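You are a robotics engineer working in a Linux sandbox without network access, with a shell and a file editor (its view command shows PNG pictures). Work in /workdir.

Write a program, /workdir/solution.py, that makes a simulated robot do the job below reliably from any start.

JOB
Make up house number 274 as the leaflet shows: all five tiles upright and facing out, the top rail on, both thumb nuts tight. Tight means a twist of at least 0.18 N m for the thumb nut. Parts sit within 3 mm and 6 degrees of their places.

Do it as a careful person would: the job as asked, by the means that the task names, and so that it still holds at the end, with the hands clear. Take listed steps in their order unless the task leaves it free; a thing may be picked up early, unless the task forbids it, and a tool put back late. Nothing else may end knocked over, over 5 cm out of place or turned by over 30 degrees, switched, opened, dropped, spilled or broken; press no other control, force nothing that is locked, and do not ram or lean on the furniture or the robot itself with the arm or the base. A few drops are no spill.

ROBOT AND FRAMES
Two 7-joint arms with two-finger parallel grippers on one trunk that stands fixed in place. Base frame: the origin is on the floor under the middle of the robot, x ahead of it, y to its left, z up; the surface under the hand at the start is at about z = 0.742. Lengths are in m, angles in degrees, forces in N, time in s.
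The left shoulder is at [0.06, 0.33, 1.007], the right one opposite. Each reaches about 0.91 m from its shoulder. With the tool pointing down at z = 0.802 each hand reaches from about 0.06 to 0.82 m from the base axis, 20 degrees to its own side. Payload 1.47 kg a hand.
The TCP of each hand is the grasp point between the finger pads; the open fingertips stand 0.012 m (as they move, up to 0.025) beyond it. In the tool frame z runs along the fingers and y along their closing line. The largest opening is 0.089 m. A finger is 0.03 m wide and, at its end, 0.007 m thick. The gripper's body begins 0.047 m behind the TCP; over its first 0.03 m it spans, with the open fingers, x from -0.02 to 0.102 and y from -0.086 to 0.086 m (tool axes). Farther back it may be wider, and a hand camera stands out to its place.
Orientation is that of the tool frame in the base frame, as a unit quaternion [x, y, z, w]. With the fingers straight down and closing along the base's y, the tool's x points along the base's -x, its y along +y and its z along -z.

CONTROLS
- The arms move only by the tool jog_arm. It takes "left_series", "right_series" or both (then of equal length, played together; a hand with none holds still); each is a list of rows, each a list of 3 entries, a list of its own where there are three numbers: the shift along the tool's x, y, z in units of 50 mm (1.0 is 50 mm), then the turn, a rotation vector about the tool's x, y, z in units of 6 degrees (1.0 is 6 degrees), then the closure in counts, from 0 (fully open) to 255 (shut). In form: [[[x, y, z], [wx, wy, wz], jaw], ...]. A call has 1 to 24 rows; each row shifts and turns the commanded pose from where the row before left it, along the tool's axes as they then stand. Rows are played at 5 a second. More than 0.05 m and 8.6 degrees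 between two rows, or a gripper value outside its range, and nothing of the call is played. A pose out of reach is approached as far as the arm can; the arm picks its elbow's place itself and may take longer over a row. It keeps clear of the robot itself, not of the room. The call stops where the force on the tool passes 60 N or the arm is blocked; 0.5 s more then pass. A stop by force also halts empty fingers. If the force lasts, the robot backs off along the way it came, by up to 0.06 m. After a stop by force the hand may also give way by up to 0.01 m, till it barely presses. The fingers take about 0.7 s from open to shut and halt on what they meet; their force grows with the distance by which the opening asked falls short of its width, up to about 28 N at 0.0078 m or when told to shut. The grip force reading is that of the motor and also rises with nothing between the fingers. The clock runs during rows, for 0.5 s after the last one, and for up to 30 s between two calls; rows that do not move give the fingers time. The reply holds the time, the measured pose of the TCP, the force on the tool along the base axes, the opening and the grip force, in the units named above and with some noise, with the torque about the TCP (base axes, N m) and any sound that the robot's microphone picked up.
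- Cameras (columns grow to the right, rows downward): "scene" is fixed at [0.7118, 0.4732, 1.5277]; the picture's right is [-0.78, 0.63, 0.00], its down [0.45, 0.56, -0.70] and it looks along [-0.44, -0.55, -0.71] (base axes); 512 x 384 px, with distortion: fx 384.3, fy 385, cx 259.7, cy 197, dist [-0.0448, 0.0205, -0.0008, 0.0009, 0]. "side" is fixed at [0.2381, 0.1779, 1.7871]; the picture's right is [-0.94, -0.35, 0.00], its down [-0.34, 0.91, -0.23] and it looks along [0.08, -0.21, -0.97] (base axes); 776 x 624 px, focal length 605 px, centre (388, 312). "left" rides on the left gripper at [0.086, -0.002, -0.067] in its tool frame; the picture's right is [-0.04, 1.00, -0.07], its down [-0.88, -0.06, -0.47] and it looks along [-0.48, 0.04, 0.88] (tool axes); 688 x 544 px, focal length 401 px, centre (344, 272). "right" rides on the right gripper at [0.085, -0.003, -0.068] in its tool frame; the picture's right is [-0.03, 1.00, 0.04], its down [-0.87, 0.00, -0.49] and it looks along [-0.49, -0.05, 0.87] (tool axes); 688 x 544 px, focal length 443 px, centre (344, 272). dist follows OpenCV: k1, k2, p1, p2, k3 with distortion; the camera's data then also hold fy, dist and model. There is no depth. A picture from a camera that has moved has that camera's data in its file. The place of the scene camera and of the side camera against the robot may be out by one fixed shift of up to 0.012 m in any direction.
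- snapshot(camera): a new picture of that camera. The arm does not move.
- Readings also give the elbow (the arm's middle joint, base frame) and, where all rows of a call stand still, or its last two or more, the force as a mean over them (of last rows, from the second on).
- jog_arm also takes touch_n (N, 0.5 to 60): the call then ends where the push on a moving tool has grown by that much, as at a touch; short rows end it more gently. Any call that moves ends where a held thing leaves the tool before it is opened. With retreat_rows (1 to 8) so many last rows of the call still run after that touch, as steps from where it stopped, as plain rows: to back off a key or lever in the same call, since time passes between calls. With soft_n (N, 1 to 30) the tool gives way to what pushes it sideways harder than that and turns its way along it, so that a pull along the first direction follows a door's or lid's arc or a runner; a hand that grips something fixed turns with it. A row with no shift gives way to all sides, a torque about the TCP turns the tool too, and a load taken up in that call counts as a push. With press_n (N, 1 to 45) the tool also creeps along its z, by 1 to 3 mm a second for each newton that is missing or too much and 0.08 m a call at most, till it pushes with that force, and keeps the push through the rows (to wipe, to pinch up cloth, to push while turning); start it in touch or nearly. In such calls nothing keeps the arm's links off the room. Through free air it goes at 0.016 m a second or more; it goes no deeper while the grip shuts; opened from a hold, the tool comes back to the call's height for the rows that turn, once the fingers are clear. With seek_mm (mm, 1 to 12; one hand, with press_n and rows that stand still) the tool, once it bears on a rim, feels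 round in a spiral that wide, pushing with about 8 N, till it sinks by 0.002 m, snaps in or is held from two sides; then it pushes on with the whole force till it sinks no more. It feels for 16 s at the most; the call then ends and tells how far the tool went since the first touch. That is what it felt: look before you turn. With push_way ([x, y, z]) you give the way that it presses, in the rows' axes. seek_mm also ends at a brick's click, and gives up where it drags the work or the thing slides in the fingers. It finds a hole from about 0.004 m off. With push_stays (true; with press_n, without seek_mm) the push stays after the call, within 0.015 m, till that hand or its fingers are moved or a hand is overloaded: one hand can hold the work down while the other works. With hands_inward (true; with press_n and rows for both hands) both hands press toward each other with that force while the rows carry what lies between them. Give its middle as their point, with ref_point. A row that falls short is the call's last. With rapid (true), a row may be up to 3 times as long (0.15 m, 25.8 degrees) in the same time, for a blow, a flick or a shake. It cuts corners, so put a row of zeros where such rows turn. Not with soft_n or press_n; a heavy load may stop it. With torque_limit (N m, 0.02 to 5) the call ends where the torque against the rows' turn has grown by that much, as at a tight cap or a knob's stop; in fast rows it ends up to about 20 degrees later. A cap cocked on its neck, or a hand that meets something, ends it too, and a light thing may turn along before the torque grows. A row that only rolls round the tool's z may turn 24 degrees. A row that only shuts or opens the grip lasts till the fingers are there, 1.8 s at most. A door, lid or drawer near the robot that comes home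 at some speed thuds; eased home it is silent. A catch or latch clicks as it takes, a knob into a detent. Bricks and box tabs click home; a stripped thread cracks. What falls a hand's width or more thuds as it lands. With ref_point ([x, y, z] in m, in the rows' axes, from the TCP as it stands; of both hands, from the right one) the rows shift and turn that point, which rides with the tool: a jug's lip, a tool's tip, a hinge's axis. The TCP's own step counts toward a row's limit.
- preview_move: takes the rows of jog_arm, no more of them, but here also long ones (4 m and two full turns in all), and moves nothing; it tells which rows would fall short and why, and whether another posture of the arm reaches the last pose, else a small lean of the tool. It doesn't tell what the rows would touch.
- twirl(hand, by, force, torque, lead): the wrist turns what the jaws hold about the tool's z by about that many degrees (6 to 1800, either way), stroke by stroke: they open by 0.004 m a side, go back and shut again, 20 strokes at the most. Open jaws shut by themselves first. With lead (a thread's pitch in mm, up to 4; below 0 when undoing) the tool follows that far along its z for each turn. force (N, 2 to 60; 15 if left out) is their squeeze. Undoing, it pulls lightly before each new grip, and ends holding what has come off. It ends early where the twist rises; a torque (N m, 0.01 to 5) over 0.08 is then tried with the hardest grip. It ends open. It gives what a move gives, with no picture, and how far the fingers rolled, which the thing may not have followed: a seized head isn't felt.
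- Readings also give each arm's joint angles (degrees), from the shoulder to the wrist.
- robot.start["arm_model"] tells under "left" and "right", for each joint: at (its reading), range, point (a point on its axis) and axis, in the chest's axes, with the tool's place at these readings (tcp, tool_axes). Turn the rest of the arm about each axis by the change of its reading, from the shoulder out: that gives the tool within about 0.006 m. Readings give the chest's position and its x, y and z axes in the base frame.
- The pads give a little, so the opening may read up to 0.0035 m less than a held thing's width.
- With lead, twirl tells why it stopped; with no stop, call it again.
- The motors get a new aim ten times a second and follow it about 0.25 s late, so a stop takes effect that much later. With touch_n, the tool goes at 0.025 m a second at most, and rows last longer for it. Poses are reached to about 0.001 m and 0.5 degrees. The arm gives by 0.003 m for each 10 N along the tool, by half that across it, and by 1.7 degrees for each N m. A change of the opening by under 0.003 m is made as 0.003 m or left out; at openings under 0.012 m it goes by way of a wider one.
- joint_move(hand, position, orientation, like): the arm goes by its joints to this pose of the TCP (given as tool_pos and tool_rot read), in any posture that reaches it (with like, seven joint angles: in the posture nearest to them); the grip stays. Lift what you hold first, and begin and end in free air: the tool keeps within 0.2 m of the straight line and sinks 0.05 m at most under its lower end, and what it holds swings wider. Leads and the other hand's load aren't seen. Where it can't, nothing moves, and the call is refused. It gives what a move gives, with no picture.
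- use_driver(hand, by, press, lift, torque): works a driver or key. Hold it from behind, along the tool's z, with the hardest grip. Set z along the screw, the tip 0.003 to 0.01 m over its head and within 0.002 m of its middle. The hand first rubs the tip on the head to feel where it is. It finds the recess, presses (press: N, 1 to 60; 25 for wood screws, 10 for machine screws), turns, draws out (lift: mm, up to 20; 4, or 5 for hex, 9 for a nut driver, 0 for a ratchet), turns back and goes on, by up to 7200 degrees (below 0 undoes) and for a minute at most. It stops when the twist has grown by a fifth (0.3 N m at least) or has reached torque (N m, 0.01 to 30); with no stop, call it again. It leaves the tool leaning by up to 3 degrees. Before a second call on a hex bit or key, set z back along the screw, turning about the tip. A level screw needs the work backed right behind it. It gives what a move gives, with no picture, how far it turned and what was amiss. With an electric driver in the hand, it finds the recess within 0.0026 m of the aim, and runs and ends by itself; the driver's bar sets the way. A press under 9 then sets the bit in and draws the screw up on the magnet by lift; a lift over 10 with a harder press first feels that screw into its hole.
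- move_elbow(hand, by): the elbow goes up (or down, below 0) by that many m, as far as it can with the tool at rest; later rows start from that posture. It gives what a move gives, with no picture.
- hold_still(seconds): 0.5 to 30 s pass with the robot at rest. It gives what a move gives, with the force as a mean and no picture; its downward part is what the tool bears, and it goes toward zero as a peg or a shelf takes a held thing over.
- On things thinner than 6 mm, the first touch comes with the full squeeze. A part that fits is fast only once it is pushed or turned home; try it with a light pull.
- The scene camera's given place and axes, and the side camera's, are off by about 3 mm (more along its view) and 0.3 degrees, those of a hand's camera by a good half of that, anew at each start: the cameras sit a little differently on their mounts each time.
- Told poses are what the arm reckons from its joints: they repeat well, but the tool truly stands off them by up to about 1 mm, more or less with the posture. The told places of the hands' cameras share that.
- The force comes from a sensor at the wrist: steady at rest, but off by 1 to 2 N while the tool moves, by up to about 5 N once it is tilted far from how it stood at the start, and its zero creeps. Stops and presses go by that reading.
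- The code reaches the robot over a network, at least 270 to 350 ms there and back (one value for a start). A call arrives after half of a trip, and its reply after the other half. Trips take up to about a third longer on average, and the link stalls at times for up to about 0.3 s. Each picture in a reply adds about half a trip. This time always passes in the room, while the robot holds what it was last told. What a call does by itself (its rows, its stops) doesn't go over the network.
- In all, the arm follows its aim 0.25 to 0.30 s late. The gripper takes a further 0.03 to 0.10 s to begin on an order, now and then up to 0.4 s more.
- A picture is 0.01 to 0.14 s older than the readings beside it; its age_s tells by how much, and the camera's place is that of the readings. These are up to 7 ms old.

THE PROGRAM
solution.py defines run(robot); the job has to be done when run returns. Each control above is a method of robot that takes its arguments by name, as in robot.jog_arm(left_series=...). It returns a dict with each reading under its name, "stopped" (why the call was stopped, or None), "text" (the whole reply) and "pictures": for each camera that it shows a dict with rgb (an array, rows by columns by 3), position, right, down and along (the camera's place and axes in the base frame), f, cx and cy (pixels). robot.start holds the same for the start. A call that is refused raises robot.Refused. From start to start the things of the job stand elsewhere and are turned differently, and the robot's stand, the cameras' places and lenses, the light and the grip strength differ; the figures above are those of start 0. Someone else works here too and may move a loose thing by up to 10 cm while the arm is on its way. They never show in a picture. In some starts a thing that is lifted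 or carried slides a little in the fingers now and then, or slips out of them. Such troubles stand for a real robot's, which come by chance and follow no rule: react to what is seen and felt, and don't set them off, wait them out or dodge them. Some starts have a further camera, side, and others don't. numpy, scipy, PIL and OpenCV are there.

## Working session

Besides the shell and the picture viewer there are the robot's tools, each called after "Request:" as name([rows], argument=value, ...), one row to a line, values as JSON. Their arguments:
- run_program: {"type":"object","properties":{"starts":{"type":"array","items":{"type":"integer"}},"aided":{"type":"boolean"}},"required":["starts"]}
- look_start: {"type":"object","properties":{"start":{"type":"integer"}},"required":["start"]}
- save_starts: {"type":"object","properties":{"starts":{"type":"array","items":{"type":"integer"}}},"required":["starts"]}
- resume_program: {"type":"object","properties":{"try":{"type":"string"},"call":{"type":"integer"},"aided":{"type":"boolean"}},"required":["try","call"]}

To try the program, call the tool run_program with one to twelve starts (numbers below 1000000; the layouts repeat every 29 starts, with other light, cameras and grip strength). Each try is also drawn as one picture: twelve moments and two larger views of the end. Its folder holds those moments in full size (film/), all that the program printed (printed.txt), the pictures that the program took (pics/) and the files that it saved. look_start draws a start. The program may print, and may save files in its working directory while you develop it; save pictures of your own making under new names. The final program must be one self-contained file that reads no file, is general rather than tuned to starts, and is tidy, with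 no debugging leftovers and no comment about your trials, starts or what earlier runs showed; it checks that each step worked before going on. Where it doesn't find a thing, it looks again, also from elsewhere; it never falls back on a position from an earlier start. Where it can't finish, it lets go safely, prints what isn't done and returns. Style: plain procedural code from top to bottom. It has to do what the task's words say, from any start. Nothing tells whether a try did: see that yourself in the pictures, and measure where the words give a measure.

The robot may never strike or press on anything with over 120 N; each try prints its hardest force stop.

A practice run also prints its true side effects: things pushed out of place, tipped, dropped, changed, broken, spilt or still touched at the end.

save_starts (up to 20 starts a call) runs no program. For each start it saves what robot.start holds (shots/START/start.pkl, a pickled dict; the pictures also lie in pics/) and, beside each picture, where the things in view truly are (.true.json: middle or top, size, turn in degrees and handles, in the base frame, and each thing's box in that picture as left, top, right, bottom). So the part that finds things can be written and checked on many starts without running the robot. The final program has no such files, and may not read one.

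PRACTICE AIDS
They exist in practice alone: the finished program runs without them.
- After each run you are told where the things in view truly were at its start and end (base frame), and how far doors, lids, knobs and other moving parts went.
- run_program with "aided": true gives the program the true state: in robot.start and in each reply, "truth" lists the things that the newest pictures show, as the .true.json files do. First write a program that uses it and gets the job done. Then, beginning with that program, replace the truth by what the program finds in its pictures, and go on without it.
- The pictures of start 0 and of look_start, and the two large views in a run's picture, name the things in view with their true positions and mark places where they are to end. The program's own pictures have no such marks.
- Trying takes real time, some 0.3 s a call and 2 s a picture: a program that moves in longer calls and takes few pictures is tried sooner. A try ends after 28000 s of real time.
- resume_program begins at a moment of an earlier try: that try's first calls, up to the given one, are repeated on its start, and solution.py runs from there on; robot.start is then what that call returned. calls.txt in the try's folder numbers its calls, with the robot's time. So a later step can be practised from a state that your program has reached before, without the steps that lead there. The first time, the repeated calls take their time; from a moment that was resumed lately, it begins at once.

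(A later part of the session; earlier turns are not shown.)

View /workdir/pics/m.png

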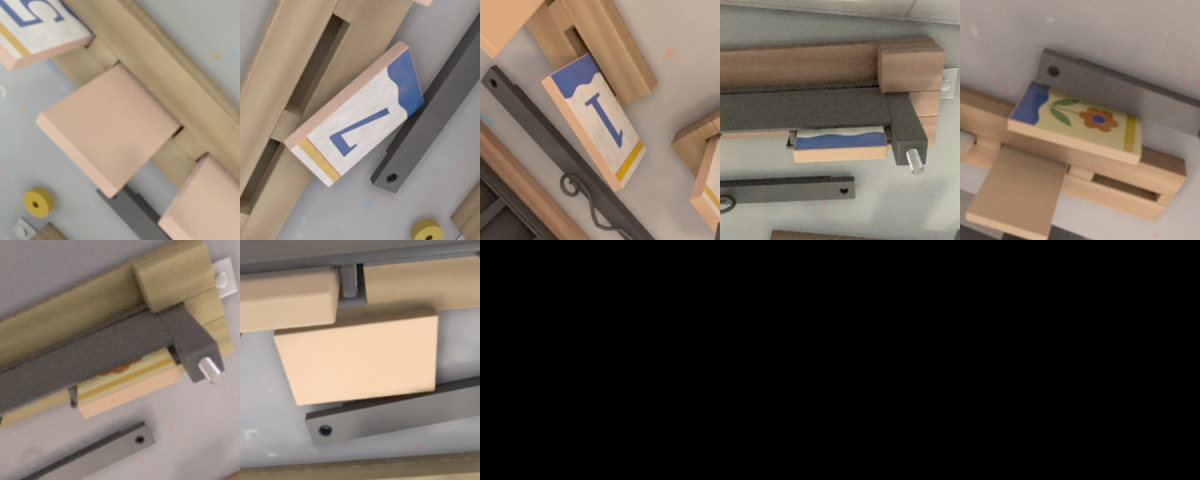

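```bash
cd /workdir && wc -l parts/* && cat dev/build.sh && cat parts/00_head.py parts/10_geom.py parts/20_arm.py parts/30_shapes.py
```

```text
   29 parts/00_head.py
   68 parts/10_geom.py
  183 parts/20_arm.py
   95 parts/30_shapes.py
  270 parts/40_vision.py
  125 parts/45_move.py
  178 parts/50_find.py
   38 parts/55_survey.py
   70 parts/57_read.py
  186 parts/60_plan.py
  133 parts/62_track.py
  238 parts/65_handle.py
   66 parts/70_job.py
 1679 total
#!/bin/bash
cd /workdir; cat parts/*.py $@ > solution.py
"""Makes up house number 274: five tiles into the frame, the top rail on, two thumb nuts tight."""
import contextlib
import itertools

import cv2
import numpy as np
from scipy.sparse.csgraph import shortest_path
from scipy.spatial import cKDTree
from scipy.spatial.transform import Rotation

NUMBER = ("sprig", "2", "7", "4", "sprig")
HANDS = ("left", "right")
X, Y, Z = np.eye(3)
DOWN = np.diag([1.0, -1.0, -1.0])
OPEN = 0.0889
MM = 0.001
TABLE = 0.742
FOREARM_KINK = 12.5
EASY_POSTURE = [-20, -42, 0, 126, 0, 95, 0]
# Twists (N m) at which a nut is taken as tight; the lower ones are for pads that slip first.
TWISTS = (0.28, 0.25, 0.22, 0.22)
OVERVIEW_SHIFTS = ((0, 0, 0), (-0.05, -0.09, 0.02), (-0.02, 0.09, 0))

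# The link to the robot, its newest readings and what is known about its arms and cameras.
rig = {}
# What has been found on the table.
world = {}


# ---------------------------------------------------------------- geometry

def turn(vector):
    return Rotation.from_rotvec(vector).as_matrix()


def turn_about(axis, degrees):
    return turn(np.radians(degrees) * np.asarray(axis, float))


def rotvec(rotation):
    return Rotation.from_matrix(rotation).as_rotvec()


def pose(position=(0, 0, 0), rotation=np.eye(3)):
    matrix = np.eye(4)
    matrix[:3, :3] = rotation
    matrix[:3, 3] = position
    return matrix


def inverse(matrix):
    return pose(-matrix[:3, :3].T @ matrix[:3, 3], matrix[:3, :3].T)


def apply(matrix, points):
    return np.asarray(points) @ matrix[:3, :3].T + matrix[:3, 3]


def shifted(matrix, shift):
    return pose(shift) @ matrix


def spun(matrix, point, degrees):
    """A pose turned about the upright through a point."""
    return pose(point, turn_about(Z, degrees)) @ pose(-point) @ matrix


def norm(vectors):
    return np.linalg.norm(vectors, axis=-1)


def unit(vectors):
    return vectors / np.maximum(norm(vectors), 1e-12)[..., None]


def heading(vector):
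    return np.degrees(np.arctan2(vector[1], vector[0]))


def wrapped(degrees, period=360):
    return (degrees + period / 2) % period - period / 2


def angle_between(a, b):
    return np.degrees(np.arctan2(norm(np.cross(a, b)), np.dot(a, b)))


def gap(a, b):
    """Distance and angle between two poses."""
    return norm(a[:3, 3] - b[:3, 3]), np.degrees(norm(rotvec(a[:3, :3].T @ b[:3, :3])))


def pointing(yaw, lean=0.0, way=0.0):
    """Fingers down, the camera toward yaw, and the fingertips leaning toward the heading way."""
    return turn_about(turn_about(Z, way) @ -Y, lean) @ turn_about(Z, yaw) @ DOWN


# ---------------------------------------------------------------- arms

def set_up(robot):
    start = robot.start
    rig.clear()
    rig.update(robot=robot, readings=start)
    world.clear()
    world.update(scale=1.0, table=TABLE, things=[])
    for hand in HANDS:
        model = start["arm_model"][hand]
        joints = np.array(model["point"])
        to_tool = model["tcp"] - joints[5]
        rig[hand] = {
            "shoulder": joints[1] + start["chest position"],
            "upper": norm(joints[3] - joints[1]),
            "fore": norm(joints[5] - joints[3]),
            "offset": norm(np.cross(to_tool, model["axis"][6])),
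            "length": abs(to_tool @ model["axis"][6]),
            "mount": inverse(tool(hand)) @ camera_pose(start["pictures"][hand]),
            "trim": np.eye(4),
            "aim": tool(hand),
            "opening": OPEN,
            "held": None,
        }


def call(control, **arguments):
    reply = getattr(rig["robot"], control)(**arguments)
    if "left_tool_pos" in reply:
        before = {hand: tool(hand) for hand in HANDS}
        rig["readings"] = reply
        for hand in HANDS:
            if rig[hand]["held"]:
                rig[hand]["held"]["pose"] = tool(hand) @ inverse(before[hand]) @ rig[hand]["held"]["pose"]
    return reply


def reading(hand, name):
    return np.array(rig["readings"][f"{hand}_{name}"])


def tool(hand):
    return pose(reading(hand, "tool_pos"), Rotation.from_quat(reading(hand, "tool_rot")).as_matrix())


def width(hand):
    return float(reading(hand, "grip_width"))


def other(hand):
    return HANDS[1 - HANDS.index(hand)]


def aim(hand):
    """The commanded pose: rows go on from it, and the tool stands within a millimetre of it."""
    if np.any(np.greater(gap(rig[hand]["aim"], tool(hand)), (2.5 * MM, 1.0))):
        rig[hand]["aim"] = tool(hand)
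    return rig[hand]["aim"]


def series(hand, poses):
    """The rows that lead the tool through the poses."""
    closure = int(np.clip(round(255 * (1 - rig[hand]["opening"] / OPEN)), 0, 255))
    steps = [inverse(start) @ end for start, end in zip([aim(hand), *poses], poses)]
    return {f"{hand}_series": [[(step[:3, 3] / 0.05).tolist(), (np.degrees(rotvec(step[:3, :3])) / 6).tolist(), closure]
                               for step in steps]}


def follow(hand, poses, **options):
    """Leads the tool through the poses; returns why it was stopped, or None."""
    for first in range(0, len(poses), 24):
        part = poses[first:first + 24]
        try:
            stopped = call("jog_arm", **series(hand, part), **options)["stopped"]
        except rig["robot"].Refused as refusal:
            return f"refused: {refusal}"
        rig[hand]["aim"] = tool(hand) if stopped or "press_n" in options else part[-1]
        if stopped:
            return stopped
    return None


def glide(hand, target, stride=0.02, **options):
    """A short straight move."""
    start = aim(hand)
    step = inverse(start) @ target
    count = int(max(np.divide(gap(start, target), (stride, 6)))) + 1
    return follow(hand, [start @ pose(t * step[:3, 3], turn(t * rotvec(step[:3, :3])))
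                         for t in np.arange(1, count + 1) / count], **options)


def lift(hand, by, stride=0.02):
    return glide(hand, shifted(aim(hand), by * Z), stride)


def settle(hand, target, spot=np.zeros(3)):
    """Goes the last millimetres to the target, so that above all the spot (tool axes) is in its place."""
    if gap(tool(hand), target)[1] > 0.4:
        glide(hand, target, 0.008)
    shift = apply(target, spot) - apply(tool(hand), spot)
    if norm(shift * [1, 1, 0.5]) > 0.4 * MM:
        glide(hand, pose(tool(hand)[:3, 3] + shift, aim(hand)[:3, :3]), 0.008)


def press_down(hand, force, poses, **options):
    return follow(hand, poses, press_n=force, push_way=(-aim(hand)[2, :3]).tolist(), **options)


def set_jaws(hand, opening):
    rig[hand]["opening"] = min(opening, OPEN)
    follow(hand, [aim(hand)] * 2)


def tip_reach(opening):
    """How far the fingertips stand beyond the TCP; they swing on links as they close."""
    return np.sqrt(0.055 ** 2 - (0.0355 - (OPEN - opening) / 2) ** 2) - 0.030


def wrist(hand, target):
    """The wrist joint's place from the shoulder, with the tool at the target."""
    axis = target[:3, 2]
    root = target[:3, 3] - rig[hand]["length"] * axis - rig[hand]["shoulder"]
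    return root - rig[hand]["offset"] * unit(root - axis * (root @ axis))


def slack(hand, target):
    """How much farther the arm could stretch."""
    return rig[hand]["upper"] + rig[hand]["fore"] - norm(wrist(hand, target))


def lean_and_yaw(hand, target, roll=0.0):
    """Splits an orientation; the yaw is counted so that the last joint stays within half a turn of roll."""
    lean = unit(np.cross(-Z, target[:3, 2])) * np.radians(angle_between(-Z, target[:3, 2]))
    middle = heading(wrist(hand, target)) + roll
    return lean, middle + wrapped(heading(turn(-lean) @ target[:3, 0]) - middle)


def wrist_bend(hand, target):
    """How far the tool points below the line of the forearm, with the elbow up; near 0 the wrist may flip over."""
    joint, upper, fore = wrist(hand, target), rig[hand]["upper"], rig[hand]["fore"]
    dip = np.arccos((joint @ joint + fore ** 2 - upper ** 2) / (2 * norm(joint) * fore)) - np.arcsin(unit(joint)[2])
    return np.degrees(np.arctan2(-target[2, 2], target[:2, 2] @ unit(joint[:2])) - dip) - FOREARM_KINK


def strain(hand, target):
    """How awkward a pose is for the arm: 0 at ease, infinite out of reach."""
    joint, spare = wrist(hand, target), slack(hand, target)
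    apart = norm((target[:3, 3] - rig[other(hand)]["shoulder"])[:2])
    if spare < 0.008 or norm(joint[:2]) < 0.07 or norm(joint) < 0.15 or joint[0] < -0.02 or apart < 0.2:
        return np.inf
    roll = abs(lean_and_yaw(hand, target)[1] - heading(joint))
    excess = np.maximum([(0.07 - spare) / 0.03, (0.26 - norm(joint)) / 0.05, (roll - 100) / 35, (0.4 - apart) / 0.07,
                         (12 - wrist_bend(hand, target)) / 12], 0)
    return np.inf if roll > 155 else excess @ excess


def path(hand, targets, start=None):
    """Poses from the tool's present one through the targets, never across the last joint's stop."""
    roll = 0.0
    if start is None:
        start, roll = aim(hand), reading(hand, "joint angles")[6] * (1 if hand == "left" else -1)
    lean, yaw = lean_and_yaw(hand, start, roll)
    poses = []
    for target in targets:
        end_lean, end_yaw = lean_and_yaw(hand, target)
        shift = target[:3, 3] - start[:3, 3]
        count = int(max(norm(shift) / 0.04, np.hypot(np.degrees(norm(end_lean - lean)), end_yaw - yaw) / 7)) + 1
        for t in np.r_[np.arange(0.5, count) / count, 1]:
            rotation = turn(lean + t * (end_lean - lean)) @ pointing(yaw + t * (end_yaw - yaw))
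            poses.append(pose(start[:3, 3] + t * shift, rotation))
        start, lean, yaw = target, end_lean, end_yaw
    return poses


def raise_elbow(hand):
    """Brings the elbow back up if it has wandered to one side."""
    joint = wrist(hand, tool(hand))
    aside = (reading(hand, "elbow") - rig[hand]["shoulder"]) @ unit(np.cross(Z, joint))
    if abs(aside) > 0.09:
        with contextlib.suppress(rig["robot"].Refused):
            call("move_elbow", hand=hand, by=0.2)


# ---------------------------------------------------------------- shapes of the parts

def inside(boxes, points, margin=0.0):
    low, high = boxes[:, :, 0] - margin, boxes[:, :, 1] + margin
    return ((points[:, None] > low) & (points[:, None] < high)).all(2).any(1)


def box_edges(boxes, count):
    """The real edges of joined boxes, each as rows of point, tangent and the two adjoining normals."""
    edges = []
    for box, axis, i, j in itertools.product(boxes, range(3), (0, 1), (0, 1)):
        along, a, b = np.roll(np.eye(3), -axis, 0)
        length = np.ptp(box[axis])
        steps = np.linspace(box[axis, 0] + MM, box[axis, 1] - MM, count or int(length / (1.5 * MM)) * (length > 4 * MM))
        points = steps[:, None] * along + a * box[:, i] + b * box[:, j]
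        filled = sum(inside(boxes, points + 0.15 * MM * (p * a + q * b)) for p in (-1, 1) for q in (-1, 1))
        edges.append([(point, along, (2 * i - 1) * a, (2 * j - 1) * b) for point in points[filled == 1]])
        edges.append([(point, along, 0 * a, 0 * b) for point in points[filled == 3]])
    return edges


def spokes(count):
    return np.array([turn_about(Z, 360 * k / count) @ X for k in range(count)])


def ring(x, z, radius, cap, wall):
    """Four arcs round an upright axis; cap and wall are the signs of the adjoining faces' normals."""
    return [[((x * X + z * Z + radius * spoke) * MM, np.cross(Z, spoke), cap * Z, spoke if wall else cap * Z)
             for spoke in arc] for arc in np.split(spokes(4 * int(radius) + 8), 4)]


def line(start, end):
    """An edge that shows from every side."""
    return [[(point * MM, unit(np.subtract(end, start)), Z, -Z)
             for point in np.linspace(start, end, int(norm(np.subtract(end, start))) + 4)]]


def as_boxes(spans):
    return np.sort(np.array(spans, float).reshape(-1, 3, 2)) * MM


def shape(spans, outlines=(), bulk=(), count=0):
    """spans: boxes in mm whose edges show, by count points each if given; bulk: boxes that only hide and obstruct."""
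    boxes = as_boxes(spans)
    edges = box_edges(boxes, count) + list(outlines)
    return {"edges": np.array([row for edge in edges for row in edge]),
            "numbers": np.array([number for number, edge in enumerate(edges) for _ in edge]),
            "boxes": np.concatenate([boxes, as_boxes(bulk)])}


def both_ends(*spans):
    return [(side * x0, side * x1, *rest) for x0, x1, *rest in spans for side in (-1, 1)]


# Sizes are nominal, in mm; the whole kit shares one scale, which is measured. x runs along a part,
# y from its front to its back. A tile's origin is its middle, any other part's the middle of its foot.
BAYS = (-112, -56, 0, 56, 112)
SLOTS = (-108, -36, 36, 108)
STUDS = (-150, 150)
BAY_FLOOR, BAY_RIM, POST_TOP, STUD_TOP = 24, 81.5, 104, 122
RAIL_LIP, RAIL_TOP = 3, 11
SLOT_FLOOR, SLOT_RIM = 7, 21

TILE = shape([(-24.85, 24.85, -4, 4, -39.85, 39.85)], count=24)
HOLDER = shape([(-144, 144, -27.9, 27.9, 0, 20.4)])
FRAME = shape([(-180, 180, -35, 35, 0, 11.4), *both_ends((140.4, 180, -35, 35, 11.4, 39.4)),
               (-142.3, 142.3, -8.7, 8.7, 11.4, 24.5), (-142.3, 142.3, 4.7, 7.4, 24.5, 81.3),
               (-142.3, 142.3, -7.3, -5.3, 24.5, 26.6),
               *both_ends((142.3, 157.8, -7.8, 7.8, 11.4, 103.8),
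                          *[(x - 1.9, x + 1.9, -5.3, 4.7, 24.5, 81.3) for x in (28, 84, 140)],
                          *[(x - 4.9, x + 4.9, -7.3, -5.3, 26.6, 81.3) for x in (28, 84, 140)])],
              bulk=both_ends((147, 153, -3, 3, POST_TOP, STUD_TOP)))
RAIL = shape([(-160, 160, -10, 10, 3, 10.9)], ring(-150, 10.6, 3.55, 1, 0) + ring(150, 10.6, 3.55, 1, 0),
             [(-139, 139, -9.5, 9.5, 0, 3), (-48, 48, -2.5, 2.5, 11, 37)])
NUT = shape([], ring(0, 12.8, 12.7, 1, 1) + ring(0, 3.8, 12.7, -1, 1) + ring(0, 12.8, 3.1, 1, 0) + ring(0, 0, 6, -1, 1),
            [(-x, x, -y, y, 4, 12.5) for x, y in ((11.5, 5), (8.8, 8.8), (5, 11.5))])
# The ways in which a dropped part may rest: the patch that it covers, the height of its origin and its turn from upright.
TILE.update(yaws=range(0, 180, 22), restings=[((80, 50, 10), 4, np.array([Z, X, Y])), ((80, 16, 30), 25, turn_about(Y, 90)),
                                              ((50, 16, 50), 44, np.eye(3))])
RAIL.update(yaws=(0,), restings=[((320, 20, 15), 0, np.eye(3))])
NUT.update(yaws=range(0, 360, 45), restings=[((24, 24, 12), 0, np.eye(3)), ((24, 14, 18), 12.5, turn_about(X, 90))])
LEAFLET_LEAN = 30
LEAFLET = shape([(-210, 210, 0, 3, 0, 297)])
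EASEL = shape([], bulk=[(-230, 230, -4, 30, -10, 315)])
FINGER = shape([], line((-14.7, 0.1, -26), (-14.7, 0.1, -5)) + line((-11, 0.1, -0.86), (11, 0.1, -0.86))
               + line((16, 7, -20), (16, 7, -4)) + line((14.93, 3.2, -1), (14.93, 6.4, -1)),
               [(-14.5, 14.5, 0.2, 6.8, -38, -1), (-9, 9, 7, 13, -38, -7), (-15, 15, 1, 20, -70, -38),
                (-9, 9, 10, 37, -70, -52), (-7, 7, 10, 51, -100, -63)])
PALM = shape([], bulk=[(-22, 24, -52, 52, -77, -46), (-30, 32, -52, 52, -120, -77), (-46, 46, -55, 55, -300, -110),
                       (-60, -24, -20, 20, -120, -76), (30, 100, -22, 22, -135, -85),
                       (68, 103, -26, 26, -77, -52), (68, 118, -26, 26, -105, -77)])
FOREARM = shape([], bulk=[(-350, 50, -65, 65, -55, 55)])
SLAB = shape([], bulk=[(-500, 1500, -1500, 1500, -100, 0)])
```

```bash
cd /workdir && cat parts/65_handle.py parts/70_job.py
```

```text
# ---------------------------------------------------------------- handling a part

def holds(move):
    return -4.5 * MM < width(move["hand"]) - move["width"] < (3 if move["width"] > 0.01 else 2) * MM


def way_out(target):
    """The way up between the pads, with the tool at the target."""
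    return unit(Z - target[2, 1] * target[:3, 1])


def reach_for(body, move):
    """Brings the open fingers round a resting body, looking on the way; tells whether they got there."""
    hand = move["hand"]
    body["pose"] = move["start"]
    get_ready(hand, move["opening"])
    target = body["pose"] @ move["hold"]
    if not (travel(hand, aloft(hand, target, target[2, 3] + 0.055)) and still_there(body, [photo(hand)])):
        return False
    for rise in (0.033, 0):
        target = shifted(body["pose"] @ move["hold"], rise * way_out(target))
        glide(hand, target, 0.005, touch_n=6)
        if gap(tool(hand), target)[0] > 0.004 or not still_there(body, [photo(hand)], 0.25):
            return False
    settle(hand, body["pose"] @ move["hold"])
    return True


def meet(body, move):
    """Brings the open fingers round a body that the other hand holds out; tells whether they got there."""
    hand, giver = move["hand"], other(move["hand"])
    rig[hand]["opening"] = move["opening"]
    park(hand)
    if not travel(giver, move["start"] @ inverse(body["pose"]) @ tool(giver)):
        return False
    target = body["pose"] @ move["hold"]
    if travel(hand, target @ pose(-0.1 * Z)):
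        glide(hand, target, 0.005, touch_n=6)
    return gap(tool(hand), target)[0] < 0.006


def take(body, move):
    """Takes hold of the body as the move says and gets it clear; tells whether the hand has it."""
    hand, handed = move["hand"], carried(body)
    if not (meet if handed else reach_for)(body, move):
        return False
    set_jaws(hand, 0)
    if not holds(move):
        return False
    height = 0.075 if body.get("holder") is world["frame"] else 0.035
    off_centre = (inverse(tool(hand)) @ body["pose"] @ move["hold"])[1, 3]
    body.update(pose=shifted(body["pose"], -off_centre * tool(hand)[:3, 1]), holder=None, move=move)
    rig[hand]["held"] = body
    if handed:
        let_go(other(hand), -tool(other(hand))[:3, 2])
        park(other(hand))
    else:
        lift(hand, height, 0.009)
    return holds(move)


def let_go(hand, way=None):
    rig[hand]["held"] = None
    set_jaws(hand, rig[hand]["opening"] or max(width(hand) + 7 * MM, 14 * MM))
    glide(hand, shifted(aim(hand), 0.04 * way_out(aim(hand)) if way is None else 0.08 * way), 0.012)


def over(body, move, rise):
    """The tool's pose that brings the held body straight above its goal."""
    return shifted(move["goal"] @ inverse(body["pose"]) @ tool(move["hand"]), rise * Z)


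def line_up(body, move, rise):
    """Brings the held body's foot exactly above its goal. A tile is seen only edge on, so it is not refitted."""
    hand, is_tile = move["hand"], body["shape"] is TILE
    if not is_tile:
        see_in_hand(body, move, photo(hand))
    settle(hand, over(body, move, rise), apply(inverse(tool(hand)) @ body["pose"], -40 * MM * Z * is_tile))
    return holds(move)


def above_goal(body, move):
    return body["pose"][2, 3] - move["goal"][2, 3]


def sink(body, move, rise, stride, touch):
    """Lowers the held body till it is rise above its goal or touches; returns how high it is then."""
    glide(move["hand"], shifted(aim(move["hand"]), (rise - above_goal(body, move)) * Z), stride, touch_n=touch)
    return above_goal(body, move)


def feel_in(body, move, rim):
    """Lowers the held body past a rim, giving way to the chamfers, at its goal or at places just round it."""
    hand = move["hand"]
    for along, across in ((0, 0), (3, 0), (-3, 0), (0, 2), (0, -2)):
        probe = dict(move, goal=move["goal"] @ pose(np.array([along, across, 0]) * MM))
        if not line_up(body, probe, rim + 0.008):
            return False
        if sink(body, move, rim - 0.012, 0.002, 4) > rim - 0.009:
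            press_down(hand, 7, [aim(hand)] * 8, soft_n=1.5)
        height = above_goal(body, move)
        if height < rim - 0.005:
            return True
        lift(hand, 0.018, 0.006)
        if height > rim + 0.003:
            break
    return False


def set_tile(tile, move):
    """Lowers a held tile into a bay of the frame or a slot of a holder; returns where it rests, or None."""
    hand, seat, base = move["hand"], move["goal"], base_under(move["goal"])
    rim = (BAY_RIM - BAY_FLOOR if base is world["frame"] else SLOT_RIM - SLOT_FLOOR) * MM * world["scale"]
    if not (travel(hand, over(tile, move, rim + 0.04)) and line_up(tile, move, rim + 0.02)):
        return None
    seen = dict(base)
    refine(seen, [photo(hand)], spread(*(1.5 * np.abs(move["hold"][:2, 1])), 0.3, 0, 0, 0.05), everything(base))
    if not feel_in(tile, dict(move, goal=seen["pose"] @ inverse(base["pose"]) @ seat), rim):
        return None
    sink(tile, move, move["drop"], 0.005, 6)
    tile["holder"] = base
    return seat


def set_on_table(body, move):
    arrived = travel(move["hand"], over(body, move, 0.035)) and line_up(body, move, 0.02)
    return move["goal"] if arrived and sink(body, move, -0.002, 0.002, 4) < 0.008 else None


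def set_aside(body, move):
    return (set_tile if body["shape"] is TILE and move["goal"][2, 2] > 0.9 else set_on_table)(body, move)


def set_rail(rail, move):
    """Lowers the held rail over both studs and presses it down on the posts."""
    hand, tips = move["hand"], (STUD_TOP - POST_TOP) * MM * world["scale"]
    if not (travel(hand, over(rail, move, tips + 0.022)) and line_up(rail, move, tips + 0.016) and feel_in(rail, move, tips)):
        return None
    press_down(hand, 8, [aim(hand)] * 12, soft_n=2)
    if above_goal(rail, move) < 0.004:
        return move["goal"]
    glide(hand, shifted(aim(hand), 0.04 * Z), 0.003, soft_n=2)
    return None


def set_nut(nut, move):
    """Sets the held nut on its stud and turns it till a light pull shows that the thread has taken."""
    hand, rail = move["hand"], of_shape(RAIL)[0]
    tip = (STUD_TOP - POST_TOP + RAIL_LIP - RAIL_TOP) * MM * world["scale"]
    views = []
    for aside in (-15, 15):
        if not travel(hand, move["goal"] @ pose(np.array([-40, aside, 32]) * MM) @ move["hold"]):
            return None
        views.append(photo(hand))
    seat = inverse(rail["pose"]) @ move["goal"]
    still_there(rail, views)
    move = dict(move, goal=rail["pose"] @ seat)
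    for attempt in range(3):
        if not (travel(hand, over(nut, move, tip + 0.015)) and line_up(nut, move, tip + 0.004)):
            return None
        free = reading(hand, "contact_force")[2]
        missed = sink(nut, move, tip - 0.005, 0.001, 3) > tip - 0.0018 or attempt
        press_down(hand, 5, [aim(hand)] * 4, **({"seek_mm": 3 + attempt} if missed else {"soft_n": 2}))
        press_down(hand, 4, [spun(aim(hand), nut["pose"][:3, 3], -angle) for angle in range(5, 61, 5)], torque_limit=0.25)
        caught = glide(hand, shifted(aim(hand), 0.013 * Z), 0.001, touch_n=7) or reading(hand, "contact_force")[2] < free - 2
        if caught and holds(move):
            sink(nut, move, tip - 0.008, 0.001, 5)
            return shifted(move["goal"], (tip - 0.002) * Z)
    return None


def deliver(body, move, set_down):
    """Sets the held body down and lets go of it. If it won't go in, the other hand looks at how it is held."""
    for attempt in range(4):
        if attempt and holds(move):
            show(body, move)
        rest = set_down(body, move) if holds(move) else None
        if rest is not None:
            let_go(move["hand"])
            body["pose"] = rest
            return True
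    return False


def put_down(body, move):
    """Sets the held body down at the easiest free place."""
    _, place, _ = min([(np.inf, None, 0)] + [easiest(body, move, place) for place in stopovers(body)], key=lambda option: option[0])
    return place is not None and deliver(body, dict(move, goal=place, drop=0), set_aside)


def bring(body, goal, set_in_place):
    """Takes a body to its goal, by way of other places or the other hand where one hold won't do, and anew after a mishap."""
    for _ in range(16):
        move = plan(body, goal)
        if move["cost"] == np.inf:
            raise RuntimeError("no hand can take it to its place")
        taken = take(body, move)
        if taken and (move["goal"] is None or deliver(body, move, set_in_place if move["last"] else set_aside)):
            if move["last"] and not carried(body):
                return
            continue
        body.setdefault("failed", []).append(move["index"])
        if not taken:
            let_go(move["hand"])
        elif put_down(body, move):
            continue
        if carried(body) and not holds(body["move"]):
            let_go(body["move"]["hand"])
        if not carried(body):
            find_again(body)
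    raise RuntimeError("it does not go into its place")


def run_down(nut, seat, twist):
    """Turns a started nut stroke by stroke; tells whether three strokes in a row ended at the twist asked for."""
    move = plan_strokes(nut, nut["pose"][2, 3] - seat[2, 3] - 0.002)
    hand, stops = move["hand"], 0
    if reach_for(nut, move):
        centre = nut["pose"][:3, 3]
        glide(hand, shifted(aim(hand), (seat[2, 3] + 0.002 - centre[2]) * Z), 0.003, touch_n=6)
        rapid = bool(angle_between(move["hold"][:3, 2], -Z) < 15)
        step = 15 if rapid else 7.5
        stroke = [spun(aim(hand), centre, -angle) for angle in np.arange(0, move["angle"] + 1, step)]
        for _ in range(3200 // move["angle"] + 4):
            rig[hand]["opening"] = 0
            slowly = [spun(aim(hand), centre, -angle) for angle in np.arange(1.5, 31, 1.5)]
            stopped = follow(hand, [aim(hand)] + (slowly if stops else stroke[1:]), torque_limit=twist, rapid=rapid and not stops)
            stops = stops + 1 if stopped and holds(move) else 0
            if stops == 3 or not holds(move):
                break
            rig[hand]["opening"] = move["opening"]
            reached = int(gap(aim(hand), stroke[0])[1] / step - 0.01)
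            follow(hand, [aim(hand)] + stroke[reached::-1], rapid=rapid)
        nut["pose"] = shifted(nut["pose"], (seat[2, 3] - centre[2]) * Z)
    let_go(hand)
    return stops == 3


# ---------------------------------------------------------------- the steps of the leaflet

def fit_part(body, seat, set_in_place):
    for _ in range(3):
        bring(body, seat, set_in_place)
        if not is_home(body, seat):
            find_again(body)
        if any(np.all(np.less(gap(body["pose"], place), (0.004, 6))) for place in alike(body, seat)):
            return
    raise RuntimeError("it is not seen to sit in its place")


def fit_tile(index):
    tiles = [tile for tile in of_shape(TILE) if tile.get("face") == NUMBER[index] and tile["holder"] is not world["frame"]]
    fit_part(min(tiles, key=lambda tile: plan(tile, bay(index))["cost"]), bay(index), set_tile)


def fit_rail(index):
    rail = of_shape(RAIL)[index]
    if not still_there(rail, [look_at(rail["pose"][:3, 3], Z, 0.3)], 0.5):
        find_again(rail)
    fit_part(rail, on_part(world["frame"], 0, 0, POST_TOP - RAIL_LIP), set_rail)


def fit_nut(index):
    stud = on_part(world["frame"], STUDS[index], 0, POST_TOP)
    loose = [nut for nut in of_shape(NUT) if nut["pose"][2, 3] < world["table"] + 0.05]
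    nut = min(loose, key=lambda item: gap(item["pose"], stud)[0])
    for twist in TWISTS:
        seat = min((on_part(of_shape(RAIL)[0], x, 0, RAIL_TOP) for x in STUDS), key=lambda end: gap(end, stud)[0])
        if gap(nut["pose"], seat)[0] > 0.02:
            bring(nut, seat, set_nut)
        if run_down(nut, seat, twist) and is_home(nut, seat):
            return
        find_again(nut)
    raise RuntimeError("it does not come tight")


def clear_away():
    """Sets down what a hand still holds and takes both hands away from the work."""
    for hand in HANDS:
        held = rig[hand]["held"]
        if held:
            for place in table_places(held)[:1]:
                travel(hand, shifted(tool(hand), place[:3, 3] + 0.12 * Z - held["pose"][:3, 3]))
            glide(hand, shifted(aim(hand), (world["table"] - held["pose"][2, 3]) * Z), 0.005, touch_n=4)
            let_go(hand)
    for hand in HANDS:
        park(hand)


def run(robot):
    set_up(robot)
    steps = [("the left sprig tile", fit_tile, 0), ("the right sprig tile", fit_tile, 4),
             ("tile 2", fit_tile, 1), ("tile 7", fit_tile, 2), ("tile 4", fit_tile, 3), ("the top rail", fit_rail, 0),
             ("the left thumb nut", fit_nut, 0), ("the right thumb nut", fit_nut, 1)]
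    done = 0
    try:
        read_tiles(survey())
        for _, fit, index in steps:
            fit(index)
            done += 1
        print("Done: the five tiles and the rail are in place, and both nuts are tight.")
    except RuntimeError as trouble:
        print(f"Not done: {', '.join(step[0] for step in steps[done:])}. Stopped at the first of these: {trouble}.")
    clear_away()
```

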